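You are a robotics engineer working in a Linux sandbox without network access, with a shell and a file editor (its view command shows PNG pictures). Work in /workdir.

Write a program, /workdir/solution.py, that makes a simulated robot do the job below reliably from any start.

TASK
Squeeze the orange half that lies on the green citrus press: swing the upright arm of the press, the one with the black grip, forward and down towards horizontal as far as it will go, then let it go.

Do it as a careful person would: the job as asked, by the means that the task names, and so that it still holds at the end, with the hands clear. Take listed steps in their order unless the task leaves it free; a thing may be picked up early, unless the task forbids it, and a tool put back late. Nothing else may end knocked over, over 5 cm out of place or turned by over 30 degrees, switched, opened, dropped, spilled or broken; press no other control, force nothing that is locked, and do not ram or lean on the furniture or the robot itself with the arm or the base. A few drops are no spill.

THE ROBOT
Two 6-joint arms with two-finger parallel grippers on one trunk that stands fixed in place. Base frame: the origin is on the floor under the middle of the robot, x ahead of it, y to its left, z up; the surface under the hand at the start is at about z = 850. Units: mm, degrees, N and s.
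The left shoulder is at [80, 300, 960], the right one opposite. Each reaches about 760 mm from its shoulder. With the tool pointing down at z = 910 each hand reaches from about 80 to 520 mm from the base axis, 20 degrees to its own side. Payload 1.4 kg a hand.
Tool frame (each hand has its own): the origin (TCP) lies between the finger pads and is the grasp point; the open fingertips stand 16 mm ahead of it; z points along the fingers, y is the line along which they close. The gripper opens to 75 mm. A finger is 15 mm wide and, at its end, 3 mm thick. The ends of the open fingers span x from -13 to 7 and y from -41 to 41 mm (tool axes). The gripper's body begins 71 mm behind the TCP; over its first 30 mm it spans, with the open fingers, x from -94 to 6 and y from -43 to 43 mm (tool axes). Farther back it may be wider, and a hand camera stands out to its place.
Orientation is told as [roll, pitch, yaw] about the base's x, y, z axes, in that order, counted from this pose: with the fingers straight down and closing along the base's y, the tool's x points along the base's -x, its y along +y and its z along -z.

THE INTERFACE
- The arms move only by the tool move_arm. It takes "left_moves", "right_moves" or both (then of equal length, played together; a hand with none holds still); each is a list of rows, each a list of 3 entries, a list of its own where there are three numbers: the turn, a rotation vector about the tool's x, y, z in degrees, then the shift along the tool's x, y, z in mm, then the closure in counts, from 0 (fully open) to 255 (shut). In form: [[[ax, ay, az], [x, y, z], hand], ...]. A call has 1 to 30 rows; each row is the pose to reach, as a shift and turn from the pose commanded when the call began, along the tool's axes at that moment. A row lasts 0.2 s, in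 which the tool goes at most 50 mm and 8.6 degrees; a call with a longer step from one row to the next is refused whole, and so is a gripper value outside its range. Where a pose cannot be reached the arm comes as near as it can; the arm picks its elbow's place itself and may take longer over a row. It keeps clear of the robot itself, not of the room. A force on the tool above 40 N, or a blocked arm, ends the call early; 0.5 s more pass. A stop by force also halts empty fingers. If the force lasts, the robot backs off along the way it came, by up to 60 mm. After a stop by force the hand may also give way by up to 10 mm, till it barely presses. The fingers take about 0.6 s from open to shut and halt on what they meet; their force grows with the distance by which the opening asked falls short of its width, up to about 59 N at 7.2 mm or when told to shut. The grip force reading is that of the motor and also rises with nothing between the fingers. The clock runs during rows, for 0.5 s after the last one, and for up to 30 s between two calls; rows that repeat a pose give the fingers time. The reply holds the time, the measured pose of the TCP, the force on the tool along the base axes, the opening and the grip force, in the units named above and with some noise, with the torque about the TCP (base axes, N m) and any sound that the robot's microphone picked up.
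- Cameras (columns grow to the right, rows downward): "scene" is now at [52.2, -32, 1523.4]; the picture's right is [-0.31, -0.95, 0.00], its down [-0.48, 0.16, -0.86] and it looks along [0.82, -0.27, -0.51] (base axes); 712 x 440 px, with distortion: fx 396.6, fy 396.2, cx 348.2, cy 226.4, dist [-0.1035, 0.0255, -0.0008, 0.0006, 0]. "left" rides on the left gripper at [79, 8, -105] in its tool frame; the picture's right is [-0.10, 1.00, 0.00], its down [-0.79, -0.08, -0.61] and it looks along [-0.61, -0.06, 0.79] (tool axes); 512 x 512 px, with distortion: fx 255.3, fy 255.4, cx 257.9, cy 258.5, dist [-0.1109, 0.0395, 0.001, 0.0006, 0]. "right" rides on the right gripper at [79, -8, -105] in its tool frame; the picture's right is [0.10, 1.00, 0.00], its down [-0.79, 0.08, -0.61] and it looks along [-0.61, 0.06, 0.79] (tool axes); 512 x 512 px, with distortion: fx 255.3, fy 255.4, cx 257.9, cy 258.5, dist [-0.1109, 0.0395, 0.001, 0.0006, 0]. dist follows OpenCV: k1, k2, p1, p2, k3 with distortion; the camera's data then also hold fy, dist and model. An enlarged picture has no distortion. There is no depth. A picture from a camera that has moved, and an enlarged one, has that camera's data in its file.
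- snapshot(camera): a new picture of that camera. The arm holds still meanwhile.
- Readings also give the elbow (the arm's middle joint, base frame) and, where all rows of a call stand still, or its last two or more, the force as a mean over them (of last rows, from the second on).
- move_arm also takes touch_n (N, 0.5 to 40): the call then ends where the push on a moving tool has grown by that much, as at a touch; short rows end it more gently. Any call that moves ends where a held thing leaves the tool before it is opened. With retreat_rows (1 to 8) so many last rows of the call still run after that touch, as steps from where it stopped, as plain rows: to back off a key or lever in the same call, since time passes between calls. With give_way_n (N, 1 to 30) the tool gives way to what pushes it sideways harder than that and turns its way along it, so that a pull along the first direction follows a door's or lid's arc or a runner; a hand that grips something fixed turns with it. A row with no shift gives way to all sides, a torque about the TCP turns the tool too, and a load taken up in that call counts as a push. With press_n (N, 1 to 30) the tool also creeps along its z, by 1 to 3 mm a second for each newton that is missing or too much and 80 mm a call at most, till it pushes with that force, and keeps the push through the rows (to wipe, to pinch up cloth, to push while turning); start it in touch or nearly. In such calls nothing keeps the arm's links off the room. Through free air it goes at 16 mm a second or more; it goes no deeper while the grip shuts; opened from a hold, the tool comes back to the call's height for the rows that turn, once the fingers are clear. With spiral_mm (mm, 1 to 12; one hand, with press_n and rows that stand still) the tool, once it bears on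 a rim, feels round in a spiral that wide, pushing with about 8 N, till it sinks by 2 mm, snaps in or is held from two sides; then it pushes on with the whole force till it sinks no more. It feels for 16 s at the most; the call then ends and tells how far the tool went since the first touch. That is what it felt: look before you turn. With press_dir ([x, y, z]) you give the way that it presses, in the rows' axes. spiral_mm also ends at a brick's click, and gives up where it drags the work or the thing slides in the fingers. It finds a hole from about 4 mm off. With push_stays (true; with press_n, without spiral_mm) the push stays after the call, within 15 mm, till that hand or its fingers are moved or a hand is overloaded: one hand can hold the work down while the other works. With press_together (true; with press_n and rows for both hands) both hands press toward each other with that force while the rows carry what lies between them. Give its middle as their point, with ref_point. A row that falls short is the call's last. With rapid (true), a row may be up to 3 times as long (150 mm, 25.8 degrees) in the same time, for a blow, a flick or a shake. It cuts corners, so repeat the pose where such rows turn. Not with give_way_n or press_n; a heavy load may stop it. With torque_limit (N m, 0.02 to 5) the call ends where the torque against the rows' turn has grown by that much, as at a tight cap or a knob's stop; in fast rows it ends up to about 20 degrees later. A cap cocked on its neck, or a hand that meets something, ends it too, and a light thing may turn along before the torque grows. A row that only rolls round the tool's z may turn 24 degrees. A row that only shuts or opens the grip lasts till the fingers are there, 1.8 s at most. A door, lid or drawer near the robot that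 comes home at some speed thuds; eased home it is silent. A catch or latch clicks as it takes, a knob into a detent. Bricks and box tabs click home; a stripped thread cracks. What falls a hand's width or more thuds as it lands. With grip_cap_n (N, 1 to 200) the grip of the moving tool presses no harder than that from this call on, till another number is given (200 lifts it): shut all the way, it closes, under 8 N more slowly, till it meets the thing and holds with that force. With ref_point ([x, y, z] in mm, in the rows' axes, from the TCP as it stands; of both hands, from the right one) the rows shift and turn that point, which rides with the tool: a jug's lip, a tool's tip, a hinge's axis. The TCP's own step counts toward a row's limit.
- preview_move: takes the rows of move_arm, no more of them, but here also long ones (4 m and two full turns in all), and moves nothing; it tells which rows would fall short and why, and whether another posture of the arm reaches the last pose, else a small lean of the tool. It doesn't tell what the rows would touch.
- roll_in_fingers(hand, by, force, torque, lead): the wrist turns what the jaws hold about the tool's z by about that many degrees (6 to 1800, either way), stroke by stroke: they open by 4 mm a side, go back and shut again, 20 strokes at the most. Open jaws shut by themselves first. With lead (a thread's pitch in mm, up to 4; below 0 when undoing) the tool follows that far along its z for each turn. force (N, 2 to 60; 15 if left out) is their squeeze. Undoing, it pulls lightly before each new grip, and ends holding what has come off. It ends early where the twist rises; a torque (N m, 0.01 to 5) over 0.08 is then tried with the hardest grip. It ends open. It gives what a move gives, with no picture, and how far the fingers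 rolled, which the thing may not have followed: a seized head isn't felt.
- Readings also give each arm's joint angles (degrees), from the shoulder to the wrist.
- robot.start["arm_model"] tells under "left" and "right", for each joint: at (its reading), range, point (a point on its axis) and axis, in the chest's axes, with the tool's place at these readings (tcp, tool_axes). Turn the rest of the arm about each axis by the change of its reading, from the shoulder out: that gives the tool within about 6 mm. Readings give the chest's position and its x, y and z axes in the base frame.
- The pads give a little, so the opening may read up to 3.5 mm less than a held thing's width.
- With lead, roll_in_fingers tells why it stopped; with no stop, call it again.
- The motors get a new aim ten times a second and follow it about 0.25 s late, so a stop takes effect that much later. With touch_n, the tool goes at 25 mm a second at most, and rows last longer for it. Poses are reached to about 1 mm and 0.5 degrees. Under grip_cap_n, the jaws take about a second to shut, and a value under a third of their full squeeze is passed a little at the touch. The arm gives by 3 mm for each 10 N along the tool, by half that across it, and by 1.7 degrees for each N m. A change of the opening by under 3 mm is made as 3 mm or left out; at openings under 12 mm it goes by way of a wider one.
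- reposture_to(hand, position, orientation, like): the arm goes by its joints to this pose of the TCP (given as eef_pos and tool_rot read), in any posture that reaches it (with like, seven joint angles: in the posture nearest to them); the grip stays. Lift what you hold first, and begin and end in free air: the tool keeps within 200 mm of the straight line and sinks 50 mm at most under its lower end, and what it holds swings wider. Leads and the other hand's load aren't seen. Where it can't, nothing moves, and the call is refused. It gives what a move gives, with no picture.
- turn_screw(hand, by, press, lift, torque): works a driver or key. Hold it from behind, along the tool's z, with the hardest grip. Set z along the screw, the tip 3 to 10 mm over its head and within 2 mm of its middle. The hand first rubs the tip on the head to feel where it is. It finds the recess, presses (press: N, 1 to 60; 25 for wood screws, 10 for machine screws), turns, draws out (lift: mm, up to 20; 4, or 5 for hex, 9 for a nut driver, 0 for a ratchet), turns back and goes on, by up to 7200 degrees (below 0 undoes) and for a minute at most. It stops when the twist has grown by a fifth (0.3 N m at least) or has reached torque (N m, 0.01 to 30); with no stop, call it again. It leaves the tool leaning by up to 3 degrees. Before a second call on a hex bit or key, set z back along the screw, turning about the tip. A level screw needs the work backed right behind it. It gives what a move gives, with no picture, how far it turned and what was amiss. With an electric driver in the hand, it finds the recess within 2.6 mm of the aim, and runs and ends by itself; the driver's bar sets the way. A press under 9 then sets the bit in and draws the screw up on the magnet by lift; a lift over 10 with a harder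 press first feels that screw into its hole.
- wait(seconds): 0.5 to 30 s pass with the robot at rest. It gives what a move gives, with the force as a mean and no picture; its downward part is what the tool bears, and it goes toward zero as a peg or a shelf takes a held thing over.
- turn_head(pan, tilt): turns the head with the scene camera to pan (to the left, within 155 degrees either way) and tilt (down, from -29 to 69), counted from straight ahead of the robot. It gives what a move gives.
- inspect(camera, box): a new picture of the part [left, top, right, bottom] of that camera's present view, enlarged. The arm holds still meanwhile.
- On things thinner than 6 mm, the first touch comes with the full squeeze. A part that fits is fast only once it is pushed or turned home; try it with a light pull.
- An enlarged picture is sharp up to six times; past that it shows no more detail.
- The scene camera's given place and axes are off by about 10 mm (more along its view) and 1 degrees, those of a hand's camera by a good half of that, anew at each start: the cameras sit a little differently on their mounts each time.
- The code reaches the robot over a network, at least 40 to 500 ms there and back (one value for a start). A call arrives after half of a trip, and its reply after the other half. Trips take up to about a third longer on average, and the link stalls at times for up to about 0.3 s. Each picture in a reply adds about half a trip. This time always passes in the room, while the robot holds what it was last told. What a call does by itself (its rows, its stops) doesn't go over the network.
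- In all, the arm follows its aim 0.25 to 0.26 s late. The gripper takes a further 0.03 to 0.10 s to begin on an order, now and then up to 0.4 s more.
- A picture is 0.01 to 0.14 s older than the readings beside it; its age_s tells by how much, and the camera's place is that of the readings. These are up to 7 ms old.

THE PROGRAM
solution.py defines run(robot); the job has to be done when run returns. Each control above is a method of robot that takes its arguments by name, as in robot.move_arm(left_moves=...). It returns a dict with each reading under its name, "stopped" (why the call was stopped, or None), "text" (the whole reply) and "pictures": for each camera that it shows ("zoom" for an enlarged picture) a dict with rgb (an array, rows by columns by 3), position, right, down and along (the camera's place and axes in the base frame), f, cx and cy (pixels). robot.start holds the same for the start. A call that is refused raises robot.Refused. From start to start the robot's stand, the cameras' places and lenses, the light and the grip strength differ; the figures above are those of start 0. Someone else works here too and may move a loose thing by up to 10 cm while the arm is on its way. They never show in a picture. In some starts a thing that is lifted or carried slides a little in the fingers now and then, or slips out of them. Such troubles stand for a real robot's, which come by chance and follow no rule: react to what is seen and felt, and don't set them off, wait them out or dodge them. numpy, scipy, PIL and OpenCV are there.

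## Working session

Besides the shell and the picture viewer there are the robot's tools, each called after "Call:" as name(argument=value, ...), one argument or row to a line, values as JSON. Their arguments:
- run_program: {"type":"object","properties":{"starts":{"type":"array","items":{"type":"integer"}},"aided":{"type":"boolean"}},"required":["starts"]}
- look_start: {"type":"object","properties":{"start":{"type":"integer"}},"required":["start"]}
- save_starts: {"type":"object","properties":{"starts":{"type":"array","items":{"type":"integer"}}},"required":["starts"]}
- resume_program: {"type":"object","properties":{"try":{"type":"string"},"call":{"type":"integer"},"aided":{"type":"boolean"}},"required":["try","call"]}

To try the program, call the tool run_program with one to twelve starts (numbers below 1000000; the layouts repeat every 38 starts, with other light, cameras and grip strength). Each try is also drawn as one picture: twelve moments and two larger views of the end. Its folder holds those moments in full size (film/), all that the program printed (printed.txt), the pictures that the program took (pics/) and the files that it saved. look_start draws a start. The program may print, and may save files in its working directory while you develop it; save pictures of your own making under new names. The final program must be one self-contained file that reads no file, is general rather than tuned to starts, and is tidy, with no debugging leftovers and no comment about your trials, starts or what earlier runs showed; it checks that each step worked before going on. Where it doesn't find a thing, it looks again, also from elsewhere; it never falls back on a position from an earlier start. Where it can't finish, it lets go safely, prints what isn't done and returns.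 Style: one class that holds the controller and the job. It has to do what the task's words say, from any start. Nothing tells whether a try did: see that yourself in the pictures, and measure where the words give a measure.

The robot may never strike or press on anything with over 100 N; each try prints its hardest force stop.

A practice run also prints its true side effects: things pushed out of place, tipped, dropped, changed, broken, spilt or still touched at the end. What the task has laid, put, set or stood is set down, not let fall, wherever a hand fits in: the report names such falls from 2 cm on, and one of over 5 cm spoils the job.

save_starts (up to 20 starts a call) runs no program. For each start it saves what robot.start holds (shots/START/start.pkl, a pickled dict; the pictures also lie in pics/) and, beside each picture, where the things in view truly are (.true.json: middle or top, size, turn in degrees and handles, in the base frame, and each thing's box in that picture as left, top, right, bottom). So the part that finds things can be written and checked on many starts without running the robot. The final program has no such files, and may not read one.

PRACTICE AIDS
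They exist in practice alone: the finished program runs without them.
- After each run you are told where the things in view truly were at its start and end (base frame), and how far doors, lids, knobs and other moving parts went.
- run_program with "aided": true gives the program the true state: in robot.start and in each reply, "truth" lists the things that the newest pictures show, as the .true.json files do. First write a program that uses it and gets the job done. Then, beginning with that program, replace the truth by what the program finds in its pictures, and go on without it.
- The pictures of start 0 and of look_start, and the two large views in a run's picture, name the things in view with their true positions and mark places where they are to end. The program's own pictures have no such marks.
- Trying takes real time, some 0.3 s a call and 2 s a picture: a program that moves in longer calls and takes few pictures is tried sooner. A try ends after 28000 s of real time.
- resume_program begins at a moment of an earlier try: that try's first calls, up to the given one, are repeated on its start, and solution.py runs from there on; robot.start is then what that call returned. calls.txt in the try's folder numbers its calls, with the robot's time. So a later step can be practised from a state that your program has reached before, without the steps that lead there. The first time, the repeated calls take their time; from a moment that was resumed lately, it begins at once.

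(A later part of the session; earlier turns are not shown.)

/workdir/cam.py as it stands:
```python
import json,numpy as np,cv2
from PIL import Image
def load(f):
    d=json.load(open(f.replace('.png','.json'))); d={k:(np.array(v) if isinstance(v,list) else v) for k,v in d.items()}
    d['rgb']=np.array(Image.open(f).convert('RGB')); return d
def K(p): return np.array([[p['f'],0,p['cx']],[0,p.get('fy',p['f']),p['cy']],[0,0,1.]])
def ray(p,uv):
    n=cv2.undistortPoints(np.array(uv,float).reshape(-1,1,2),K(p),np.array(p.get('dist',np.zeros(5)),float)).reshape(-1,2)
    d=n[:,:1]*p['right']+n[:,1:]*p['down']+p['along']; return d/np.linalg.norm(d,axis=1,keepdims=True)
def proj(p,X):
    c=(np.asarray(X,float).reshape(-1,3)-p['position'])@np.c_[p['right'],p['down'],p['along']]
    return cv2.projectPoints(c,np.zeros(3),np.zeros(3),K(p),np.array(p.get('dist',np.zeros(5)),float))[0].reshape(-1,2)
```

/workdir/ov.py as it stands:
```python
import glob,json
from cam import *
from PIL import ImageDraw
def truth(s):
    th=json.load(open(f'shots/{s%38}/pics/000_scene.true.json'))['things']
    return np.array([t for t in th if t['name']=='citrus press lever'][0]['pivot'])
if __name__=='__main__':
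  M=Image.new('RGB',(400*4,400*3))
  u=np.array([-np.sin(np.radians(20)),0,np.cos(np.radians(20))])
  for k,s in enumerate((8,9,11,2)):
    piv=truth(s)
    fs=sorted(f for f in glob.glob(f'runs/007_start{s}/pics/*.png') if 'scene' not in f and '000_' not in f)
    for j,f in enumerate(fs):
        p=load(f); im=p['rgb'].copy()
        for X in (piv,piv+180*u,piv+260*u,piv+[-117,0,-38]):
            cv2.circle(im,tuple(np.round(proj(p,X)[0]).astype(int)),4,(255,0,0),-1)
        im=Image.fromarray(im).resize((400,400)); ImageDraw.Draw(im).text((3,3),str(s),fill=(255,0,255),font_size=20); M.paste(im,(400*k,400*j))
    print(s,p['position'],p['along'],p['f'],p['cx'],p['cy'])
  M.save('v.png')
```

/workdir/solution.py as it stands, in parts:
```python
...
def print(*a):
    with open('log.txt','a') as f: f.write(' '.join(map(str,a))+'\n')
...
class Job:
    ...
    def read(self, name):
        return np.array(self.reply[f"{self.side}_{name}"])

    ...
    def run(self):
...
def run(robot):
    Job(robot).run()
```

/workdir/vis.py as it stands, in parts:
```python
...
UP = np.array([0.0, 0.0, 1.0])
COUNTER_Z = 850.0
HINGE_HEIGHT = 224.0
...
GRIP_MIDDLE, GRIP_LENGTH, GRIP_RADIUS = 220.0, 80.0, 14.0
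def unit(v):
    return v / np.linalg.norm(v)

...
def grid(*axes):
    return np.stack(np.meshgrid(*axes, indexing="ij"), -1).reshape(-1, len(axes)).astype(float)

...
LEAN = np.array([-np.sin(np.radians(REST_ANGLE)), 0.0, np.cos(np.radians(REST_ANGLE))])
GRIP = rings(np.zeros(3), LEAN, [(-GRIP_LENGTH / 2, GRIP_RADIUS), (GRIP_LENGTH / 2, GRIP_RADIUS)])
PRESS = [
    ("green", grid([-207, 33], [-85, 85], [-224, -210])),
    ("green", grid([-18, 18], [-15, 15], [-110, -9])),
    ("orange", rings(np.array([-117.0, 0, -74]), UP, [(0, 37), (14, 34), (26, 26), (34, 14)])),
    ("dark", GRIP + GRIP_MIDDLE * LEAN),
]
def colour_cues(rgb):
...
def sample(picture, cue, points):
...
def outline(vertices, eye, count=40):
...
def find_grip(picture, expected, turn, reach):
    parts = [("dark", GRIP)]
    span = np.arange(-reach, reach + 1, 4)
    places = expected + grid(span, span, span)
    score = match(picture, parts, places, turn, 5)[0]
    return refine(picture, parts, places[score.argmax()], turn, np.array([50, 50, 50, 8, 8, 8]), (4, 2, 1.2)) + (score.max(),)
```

```bash
cd /workdir && python3 - <<'E'
import glob
fs=[]
for d in sorted(glob.glob('runs/007_start*')):
    f=sorted(x for x in glob.glob(d+'/pics/*.png') if 'scene' not in x and '000_' not in x)
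    fs.append(f[-1])
fs+=glob.glob('runs/005_start0/pics/009_right.png')
for d in sorted(glob.glob('runs/006_start*')):
    f=sorted(x for x in glob.glob(d+'/pics/*.png') if 'scene' not in x and '000_' not in x)
    fs.append(f[-1])
print(fs)
import subprocess
subprocess.run(['python3','mont.py','v.png','4']+fs[:12])
E
cat runs/007_start11/pics/011_right.json; cat mont.py
```

```text
['runs/007_start11/pics/011_right.png', 'runs/007_start12/pics/012_right.png', 'runs/007_start13/pics/011_left.png', 'runs/007_start15/pics/012_right.png', 'runs/007_start2/pics/012_right.png', 'runs/007_start3/pics/011_right.png', 'runs/007_start5/pics/012_left.png', 'runs/007_start7/pics/011_right.png', 'runs/007_start8/pics/012_right.png', 'runs/007_start9/pics/012_left.png', 'runs/005_start0/pics/009_right.png', 'runs/006_start0/pics/044_right.png', 'runs/006_start1/pics/043_left.png']
{"position": [552.3, -233.2, 1170.1], "right": [-0.7752, 0.5, -0.386], "down": [-0.6257, -0.5245, 0.5773], "along": [0.0861, 0.6892, 0.7195], "f": 255.3, "cx": 257.9, "cy": 258.5, "fy": 255.4, "dist": [-0.1109, 0.0395, 0.001, 0.0006, 0], "model": "radial", "age_s": 0.034}import sys,glob
from PIL import Image, ImageDraw
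out=sys.argv[1]; cols=int(sys.argv[2]); fs=sys.argv[3:]
ims=[Image.open(f).convert('RGB') for f in fs]
w=max(i.width for i in ims); h=max(i.height for i in ims)
M=Image.new('RGB',(w*cols,h*((len(ims)+cols-1)//cols)))
for k,(i,f) in enumerate(zip(ims,fs)):
    ImageDraw.Draw(i).text((3,3),f[-32:],fill=(255,0,255),font_size=14); M.paste(i,((k%cols)*w,(k//cols)*h))
M.save(out)
```

View /workdir/v.png

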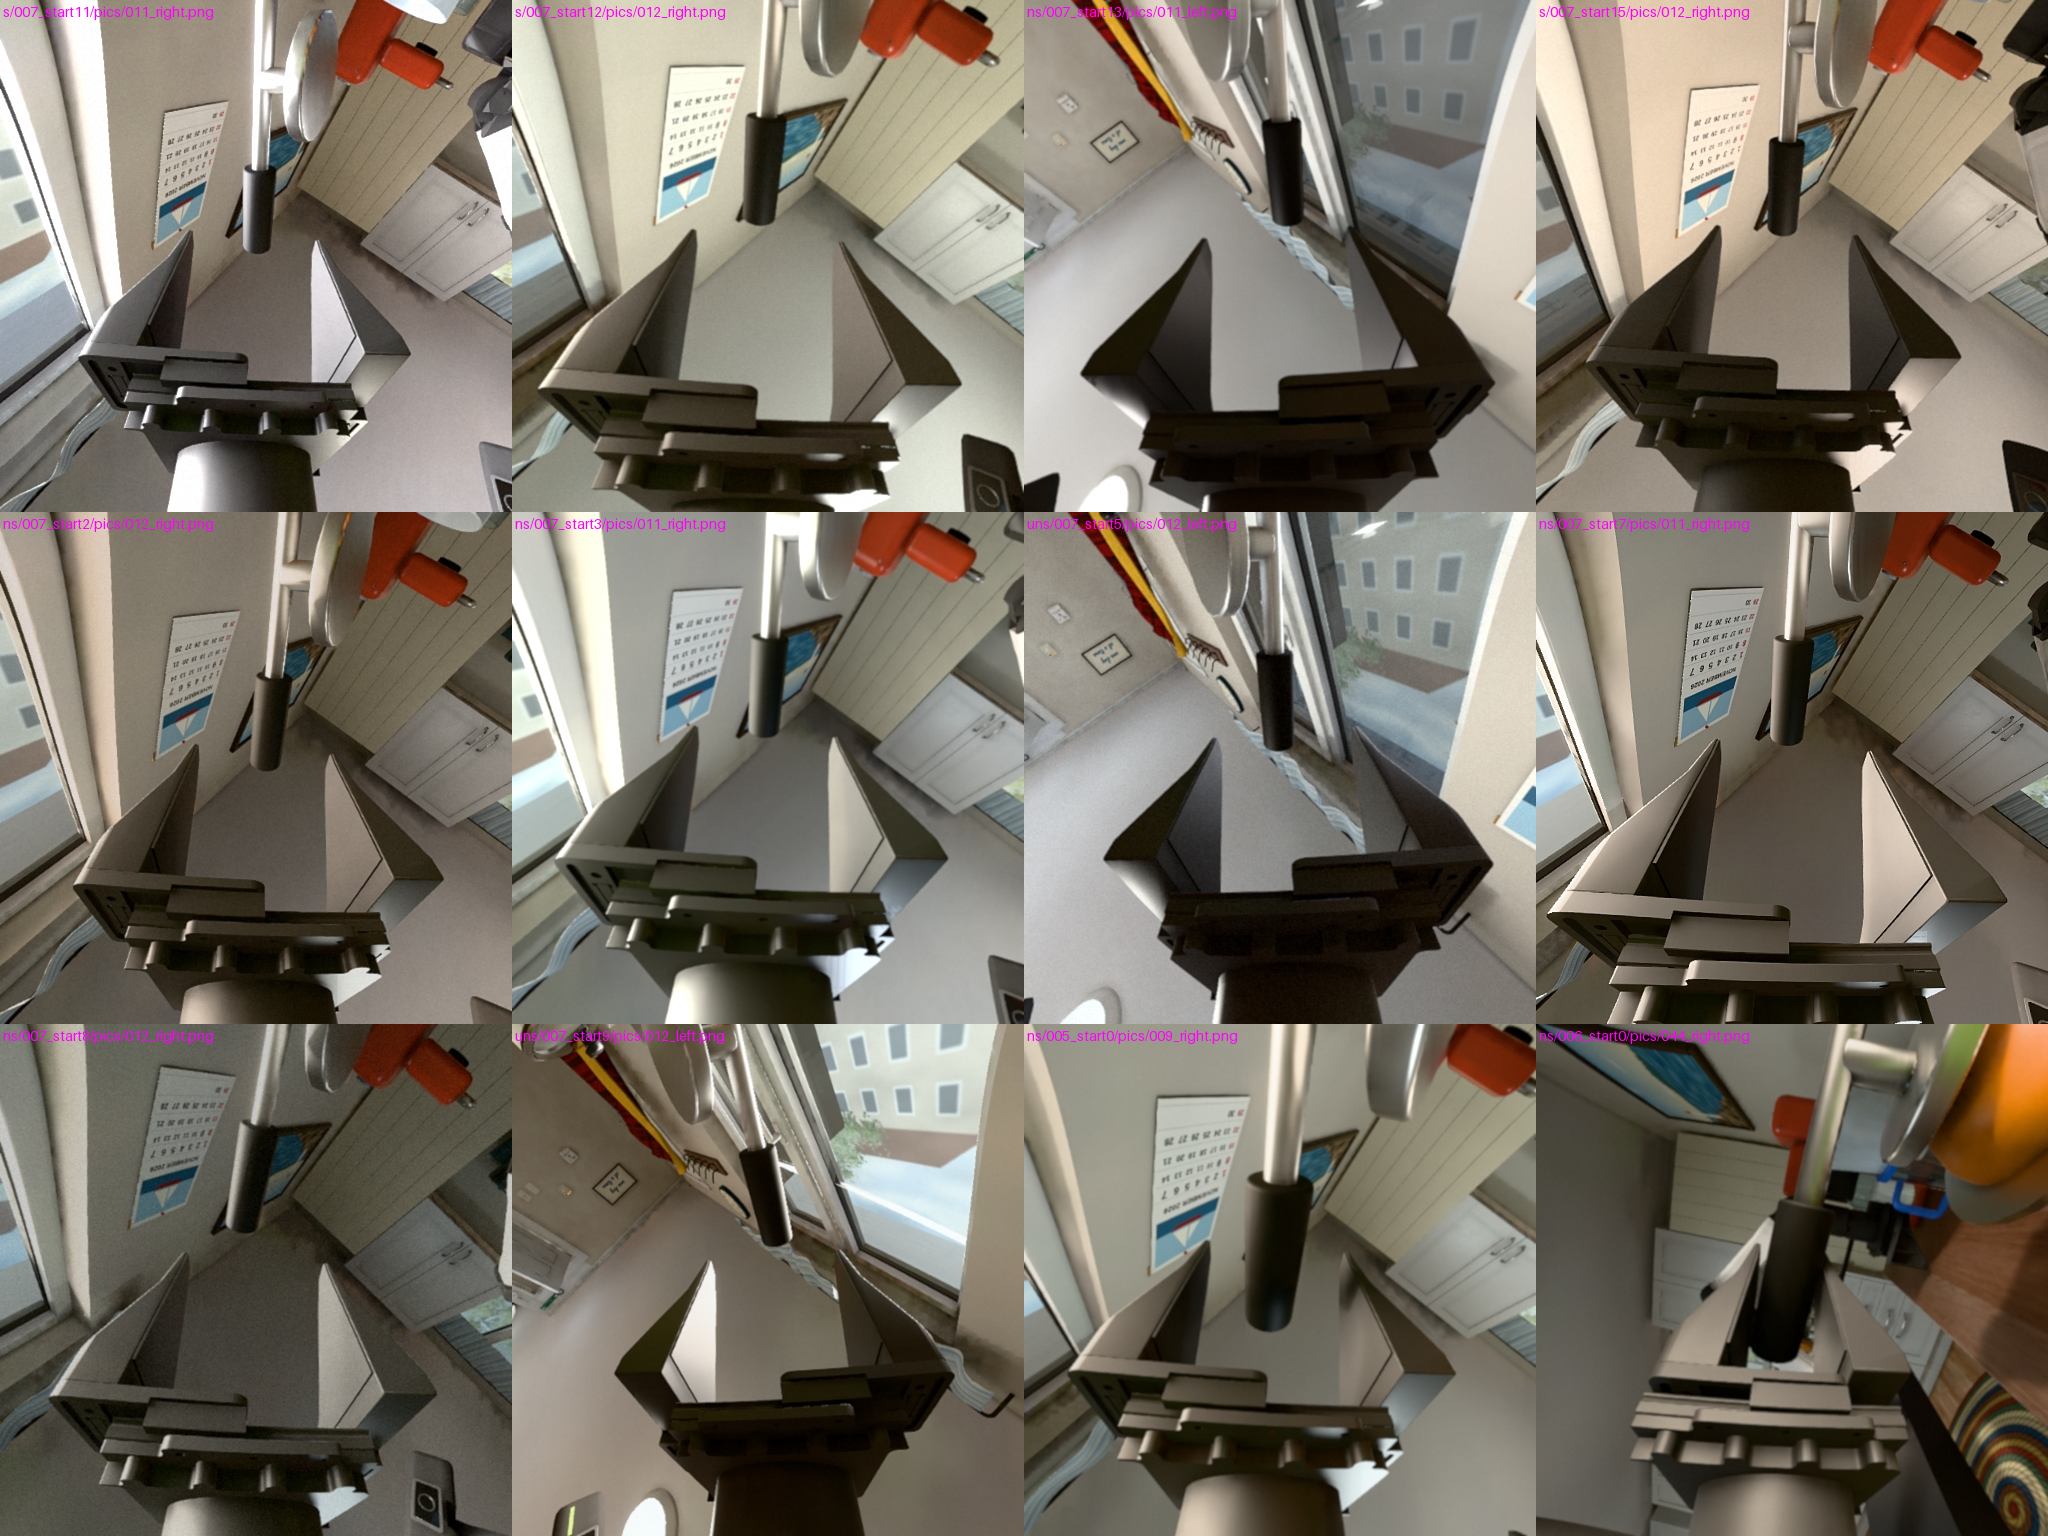

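```bash
cd /workdir && cat > th.py <<'E'
import glob,time,re,sys
from vis import *
from cam import load,proj
from ov import truth
from PIL import Image,ImageDraw
np.set_printoptions(precision=2,suppress=True,linewidth=200)
fs=[]
for d in sorted(glob.glob('runs/007_start*')):
    f=sorted(x for x in glob.glob(d+'/pics/*.png') if 'scene' not in x and '000_' not in x)
    fs.append(f[-1])
fs+=glob.glob('runs/005_start0/pics/009_right.png')+glob.glob('runs/006_start*/pics/012_*t.png')
rng=np.random.default_rng(0)
M=Image.new('RGB',(400*5,400*3))
for k,f in enumerate(fs):
    s=int(re.search(r'start(\d+)',f)[1])
    p=load(f); p.update(colour_cues(p['rgb']))
    g=truth(s)+220*LEAN
    res=[]
    for j in range(5):
        t=time.time()
        e=g+rng.uniform(-25,25,3)*(j>0); T=Rot.from_rotvec(rng.uniform(-3,3,3)*(j>0),degrees=True).as_matrix()
        P,R,sc,c=find_grip(p,e,T,48)
        res.append(np.r_[P-g,np.degrees(np.arccos((R@LEAN)@LEAN)),sc,c])
        if j==0: P0,R0=P,R
    res=np.array(res)
    print(f[5:],res[0],'spread',np.ptp(res,axis=0),round(time.time()-t,1))
    pts,_=outline(GRIP@R0.T+P0,p['position'],80)
    im=cv2.resize(p['rgb'],None,fx=2,fy=2)
    uv=proj(p,pts)*2+.5
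    for u in uv: cv2.circle(im,tuple(np.round(u).astype(int)),1,(0,255,0),-1)
    c=uv.mean(0).astype(int)
    M.paste(Image.fromarray(im).crop((c[0]-200,c[1]-200,c[0]+200,c[1]+200)),(400*(k%5),400*(k//5)))
M.save('v.png')
E
python3 th.py
```

```text
007_start11/pics/011_right.png [-0.5  51.39 64.51  3.8   0.77  0.81] spread [21.64 91.31 95.03  2.07  0.38  0.23] 0.2
007_start12/pics/012_right.png [ 8.85  2.08 -1.93  2.41  0.92  0.97] spread [0.57 2.52 2.11 1.01 0.04 0.01] 0.3
007_start13/pics/011_left.png [ 5.4  -6.66 -4.5   1.82  0.97  0.98] spread [0.37 1.14 0.33 0.61 0.   0.  ] 0.2
007_start15/pics/012_right.png [10.2  13.47 20.41  2.39  0.95  0.96] spread [1.02 2.68 1.33 0.82 0.   0.  ] 0.3
007_start2/pics/012_right.png [-15.6   42.37  56.97   2.25   0.78   0.88] spread [24.37 40.38 36.15  2.84  0.18  0.2 ] 0.2
007_start3/pics/011_right.png [24.58 54.47 26.11  1.29  0.83  0.86] spread [13.99 30.48 26.7   1.01  0.04  0.07] 0.2
007_start5/pics/012_left.png [ -3.65 -14.91  10.26   3.12   0.98   0.98] spread [0.77 2.1  1.13 0.96 0.   0.  ] 0.2
007_start7/pics/011_right.png [ 3.53 11.47 13.17  1.02  0.57  0.92] spread [13.18 35.64 12.95  2.76  0.37  0.08] 0.2
007_start8/pics/012_right.png [36.02 50.29  2.04  5.38  0.87  0.77] spread [ 8.83 14.22 24.38  0.41  0.01  0.21] 0.2
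007_start9/pics/012_left.png [  6.15 -25.6   10.52   6.1    0.98   0.91] spread [ 6.98 31.14 28.14  0.73  0.11  0.06] 0.2
005_start0/pics/009_right.png [8.05 7.46 4.31 1.13 0.92 0.97] spread [1.07 4.89 6.3  3.55 0.02 0.  ] 0.2
006_start0/pics/012_right.png [13.39 23.33 16.2   1.22  0.79  0.92] spread [0.68 1.87 0.91 2.22 0.02 0.02] 0.2
006_start1/pics/012_left.png [-20.79 -22.64  26.77   3.51   0.98   0.98] spread [0.36 1.58 0.83 1.33 0.   0.04] 0.2
```

View /workdir/v.png

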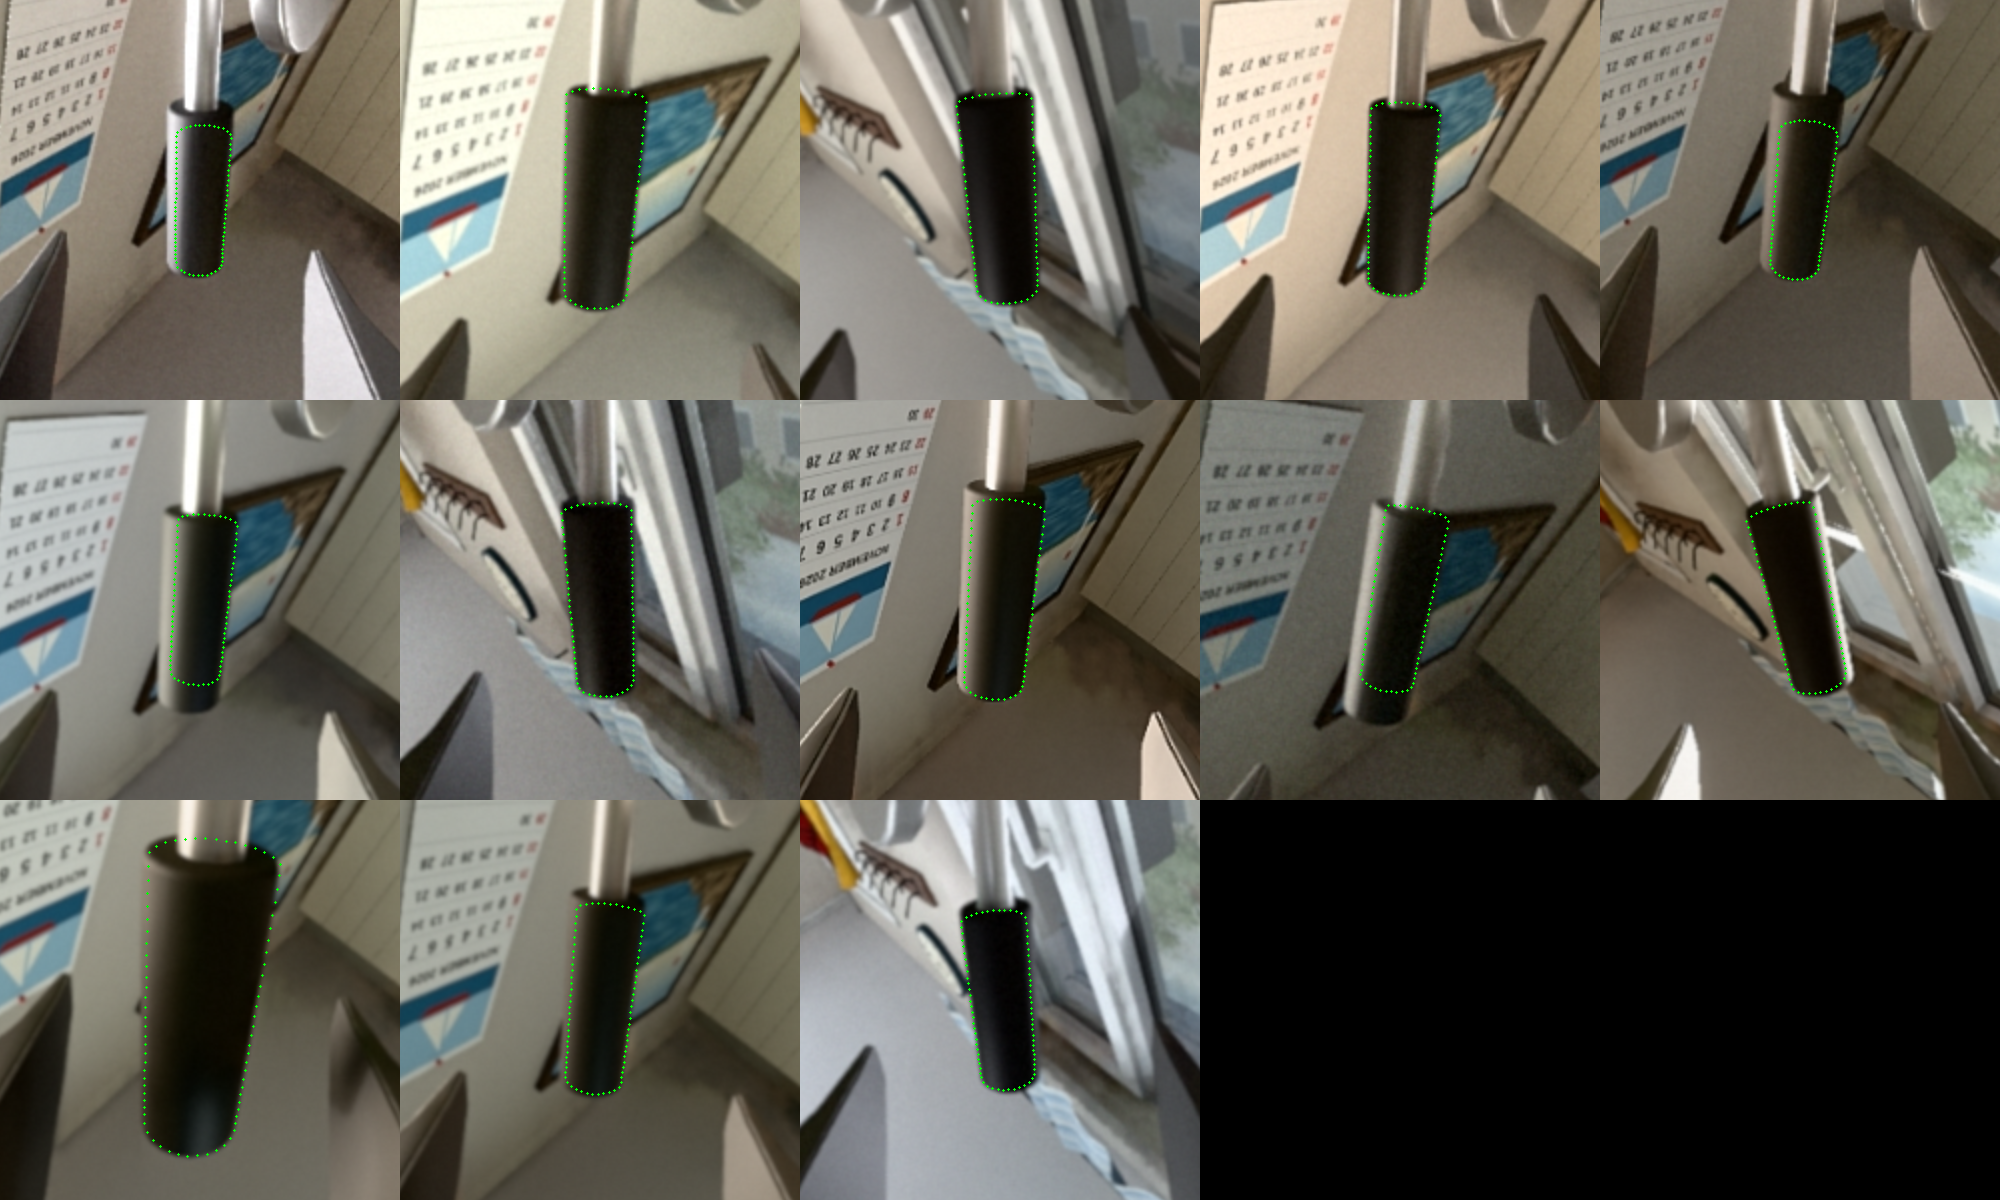

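```bash
cd /workdir && cat > vis2.py <<'E'
from vis import colour_cues, sample, outline, unit, frame, grid, rings, LEAN, GRIP, PRESS, UP, COUNTER_Z, HINGE_HEIGHT, GRIP_LENGTH, GRIP_RADIUS
import numpy as np, cv2
from scipy.optimize import minimize
from scipy.spatial.transform import Rotation as Rot
ROD_RADIUS=7.0
def press_edges(place, turn, eye):
    return [(cue, *outline(v @ turn.T + place, eye)) for cue, v in PRESS]

def grip_edges(place, turn, eye):
    axis = turn @ LEAN
    side = unit(np.cross(axis, place - eye))
    front = np.cross(axis, side)
    span = np.linspace(-1, 1, 9)[:, None]
    flank = place + 0.4 * GRIP_LENGTH * span * axis
    edges = [("dark", flank + s * GRIP_RADIUS * side, s * side) for s in (-1, 1)]
    for s, radius in ((-1, ROD_RADIUS), (1, GRIP_RADIUS - 1)):
        edges.append(("dark", place + s * GRIP_LENGTH / 2 * axis + radius * (front + 0.5 * span * side), s * axis))
    return edges

def match(picture, shape, places, turn, band):
    middle = places.mean(0)
    scores = []
    for cue, points, normals in shape(middle, turn, picture["position"]):
        points = points + (places - middle)[:, None]
        step = sample(picture, cue, points - band * normals) - sample(picture, cue, points + band * normals)
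        scores.append(np.tanh(np.nan_to_num(step)).mean(1))
    return np.array(scores)

def refine(picture, shape, place, turn, slack, bands):
    def pose(x):
        return place + x[:3], Rot.from_rotvec(x[3:] / 2, degrees=True).as_matrix() @ turn
    def cost(x, band):
        p, R = pose(x)
        return 0.01 * np.sum((x / slack) ** 2) - match(picture, shape, p[None], R, band).mean()
    x = np.zeros(6)
    for band in bands:
        simplex = np.vstack([x, x + 1.5 * band * np.eye(6)])
        x = minimize(cost, x, (band,), "Nelder-Mead", options=dict(initial_simplex=simplex, xatol=0.1, fatol=1e-4, maxfev=400)).x
    p, R = pose(x)
    return p, R, match(picture, shape, p[None], R, bands[0])[:, 0]

def find_grip(picture, expected, turn, reach):
    span = np.arange(-reach, reach + 1, 4)
    places = expected + grid(span, span, span)
    score = match(picture, grip_edges, places, turn, 5).mean(0)
    return refine(picture, grip_edges, places[score.argmax()], turn, np.array([50, 50, 50, 4, 4, 4]), (5, 3)) + (score.max(),)
E
sed -i 's/^from vis import \*/from vis import *\nfrom vis2 import */' th.py && python3 th.py
```

```text
007_start11/pics/011_right.png [-4.1  28.73 39.51  4.73  0.39  0.94  0.96  0.9   0.7 ] spread [16.66 47.44 25.2   5.03  0.68  0.04  0.    0.78  0.03] 0.3
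007_start12/pics/012_right.png [ 6.3  -4.01 -7.81  0.11  0.98  0.98  0.98  0.96  0.98] spread [1.58 4.89 3.01 2.96 0.   0.   0.   0.   0.  ] 0.2
007_start13/pics/011_left.png [  2.69   1.2  -11.36   0.14   0.94   0.99   1.     0.98   0.98] spread [0.59 2.07 1.5  3.36 0.03 0.   0.   0.01 0.  ] 0.3
007_start15/pics/012_right.png [ 7.17  3.76 10.95  0.98  0.95  0.95  0.99  0.93  0.97] spread [2.22 7.9  5.59 2.89 0.01 0.   0.   0.   0.  ] 0.3
007_start2/pics/012_right.png [-5.59 52.95 41.71  0.31  0.94  0.96  0.97  0.06  0.74] spread [17.   47.29 24.31  5.36  0.59  1.21  0.26  0.85  0.02] 0.4
007_start3/pics/011_right.png [ 9.42 17.89  8.35  2.51  0.4   0.96  0.95  0.87  0.81] spread [23.12 54.47 20.92  1.76  0.53  0.03  0.03  0.74  0.13] 0.4
007_start5/pics/012_left.png [-5.39 -4.11  0.73  0.85  0.95  0.99  1.    0.99  0.99] spread [1.5  5.71 4.9  2.22 0.02 0.   0.   0.01 0.  ] 0.4
007_start7/pics/011_right.png [1.25 3.63 3.87 2.35 0.34 0.95 0.97 0.89 0.86] spread [0.62 2.14 1.49 2.25 0.05 0.   0.   0.01 0.11] 0.3
007_start8/pics/012_right.png [19.15 16.56 -8.74  3.43  0.78  0.78  0.97  0.95  0.78] spread [15.33 44.48 37.74  1.61  0.24  0.16  0.84  0.02  0.09] 0.4
007_start9/pics/012_left.png [  4.65 -20.88   5.74   3.86   0.88   0.99   0.99   0.99   0.95] spread [1.47 4.38 2.83 1.66 0.04 0.   0.   0.   0.09] 0.3
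005_start0/pics/009_right.png [7.36 6.09 1.69 0.76 0.96 0.98 0.99 0.92 0.96] spread [0.73 2.77 1.97 1.43 0.01 0.   0.   0.01 0.03] 0.3
006_start0/pics/012_right.png [10.04 13.87  7.07  1.1   0.74  0.95  0.97  0.95  0.92] spread [1.02 3.   2.08 2.43 0.07 0.   0.   0.   0.03] 0.3
006_start1/pics/012_left.png [-21.83  -6.25  10.77   2.13   0.97   0.99   1.     0.99   0.98] spread [1.02 7.29 6.5  2.58 0.01 0.   0.   0.01 0.04] 0.3
```

View /workdir/v.png

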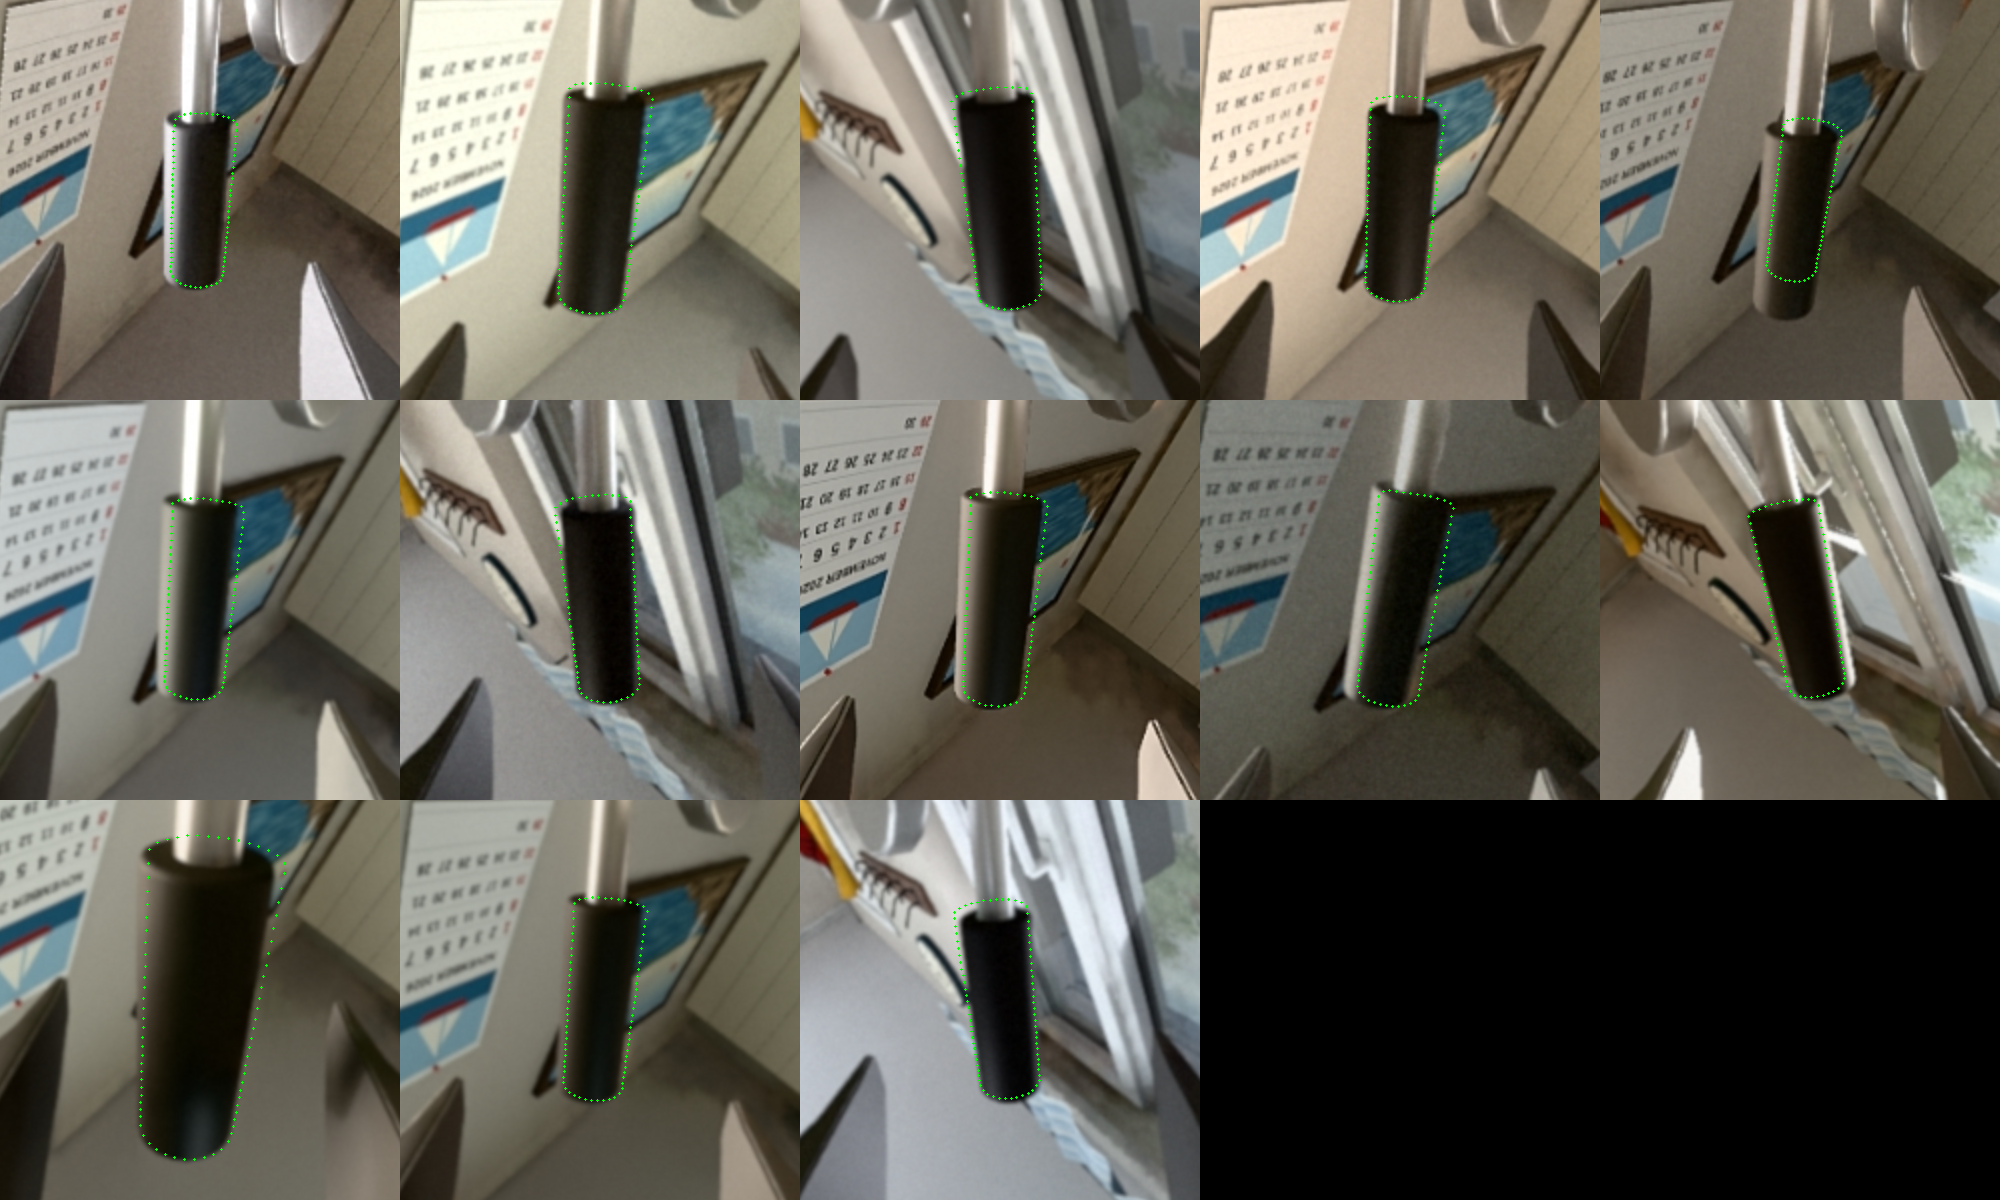

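```bash
cd /workdir && python3 - <<'E'
s=open('vis2.py').read()
a=s.index('def grip_edges'); b=s.index('def match')
s=s[:a]+'''def grip_edges(place, turn, eye):
    axis = turn @ LEAN
    side = unit(np.cross(axis, place - eye))
    front = np.cross(axis, side)
    span = np.linspace(-1, 1, 12)[:, None]
    outward = np.resize([-1, 1], span.shape) * side
    return [
        ("dark", place + 0.4 * GRIP_LENGTH * span * axis + 0.85 * GRIP_RADIUS * outward, 2 * outward),
        ("dark", place - GRIP_LENGTH / 2 * axis + ROD_RADIUS * (front + 0.5 * span * side), -axis),
        ("dark", place + GRIP_LENGTH / 2 * axis + GRIP_RADIUS * (0.9 * front + 0.4 * span * side), axis),
    ]

'''+s[b:]
s=s.replace('(5, 3)) + (score','(4, 2.5)) + (score')
open('vis2.py','w').write(s)
E
sed -i 's/range(5):/range(10):/' th.py; python3 th.py
```

```text
007_start11/pics/011_right.png [-8.61 12.71 24.91  1.64  0.87  0.98  0.9   0.93] spread [10.02 47.4  50.33  1.88  0.65  0.04  0.03  0.08] 0.3
007_start12/pics/012_right.png [ 7.23 -5.36 -7.08  0.09  0.98  0.98  0.97  0.98] spread [3.2  6.92 5.01 4.2  0.02 0.01 0.01 0.  ] 0.2
007_start13/pics/011_left.png [  3.71   4.31 -11.51   0.05   1.     1.     0.99   1.  ] spread [1.95 6.07 3.91 3.96 0.   0.   0.   0.  ] 0.2
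007_start15/pics/012_right.png [ 8.42  1.74 11.37  0.42  0.97  0.99  0.96  0.98] spread [1.81 8.3  4.86 2.88 0.04 0.01 0.04 0.01] 0.3
007_start2/pics/012_right.png [-21.69  -1.57  11.77   1.1    0.85   0.97   0.89   0.92] spread [0.99 5.97 4.36 2.26 0.05 0.01 0.04 0.04] 0.3
007_start3/pics/011_right.png [5.08 6.89 0.08 1.5  0.89 0.97 0.91 0.96] spread [1.98 6.65 4.25 1.84 0.05 0.01 0.02 0.02] 0.3
007_start5/pics/012_left.png [-5.26 -1.31 -0.19  0.04  1.    1.    1.    1.  ] spread [2.17 7.31 3.84 3.71 0.   0.01 0.   0.  ] 0.2
007_start7/pics/011_right.png [-2.3  -4.99 -2.98  1.58  0.83  0.97  0.92  0.92] spread [1.39 4.72 2.91 3.1  0.03 0.06 0.03 0.04] 0.3
007_start8/pics/012_right.png [ 16.87   9.88 -13.2    2.29   0.96   0.97   0.96   0.96] spread [1.75 3.52 2.01 3.21 0.02 0.   0.01 0.02] 0.2
007_start9/pics/012_left.png [  3.13 -10.64   0.21   0.79   0.98   1.     0.99   0.99] spread [0.87 4.21 2.81 2.89 0.01 0.   0.01 0.01] 0.2
005_start0/pics/009_right.png [8.45 4.2  2.19 0.47 0.99 0.99 0.94 0.97] spread [2.   5.63 7.6  2.55 0.   0.01 0.04 0.02] 0.3
006_start0/pics/012_right.png [6.79 5.86 0.69 0.09 0.93 0.99 0.94 0.97] spread [1.56 4.64 3.26 3.14 0.04 0.   0.   0.01] 0.2
006_start1/pics/012_left.png [-22.3   -2.11   9.47   0.04   1.     1.     1.     1.  ] spread [3.06 7.71 5.39 4.08 0.01 0.   0.   0.  ] 0.2
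```

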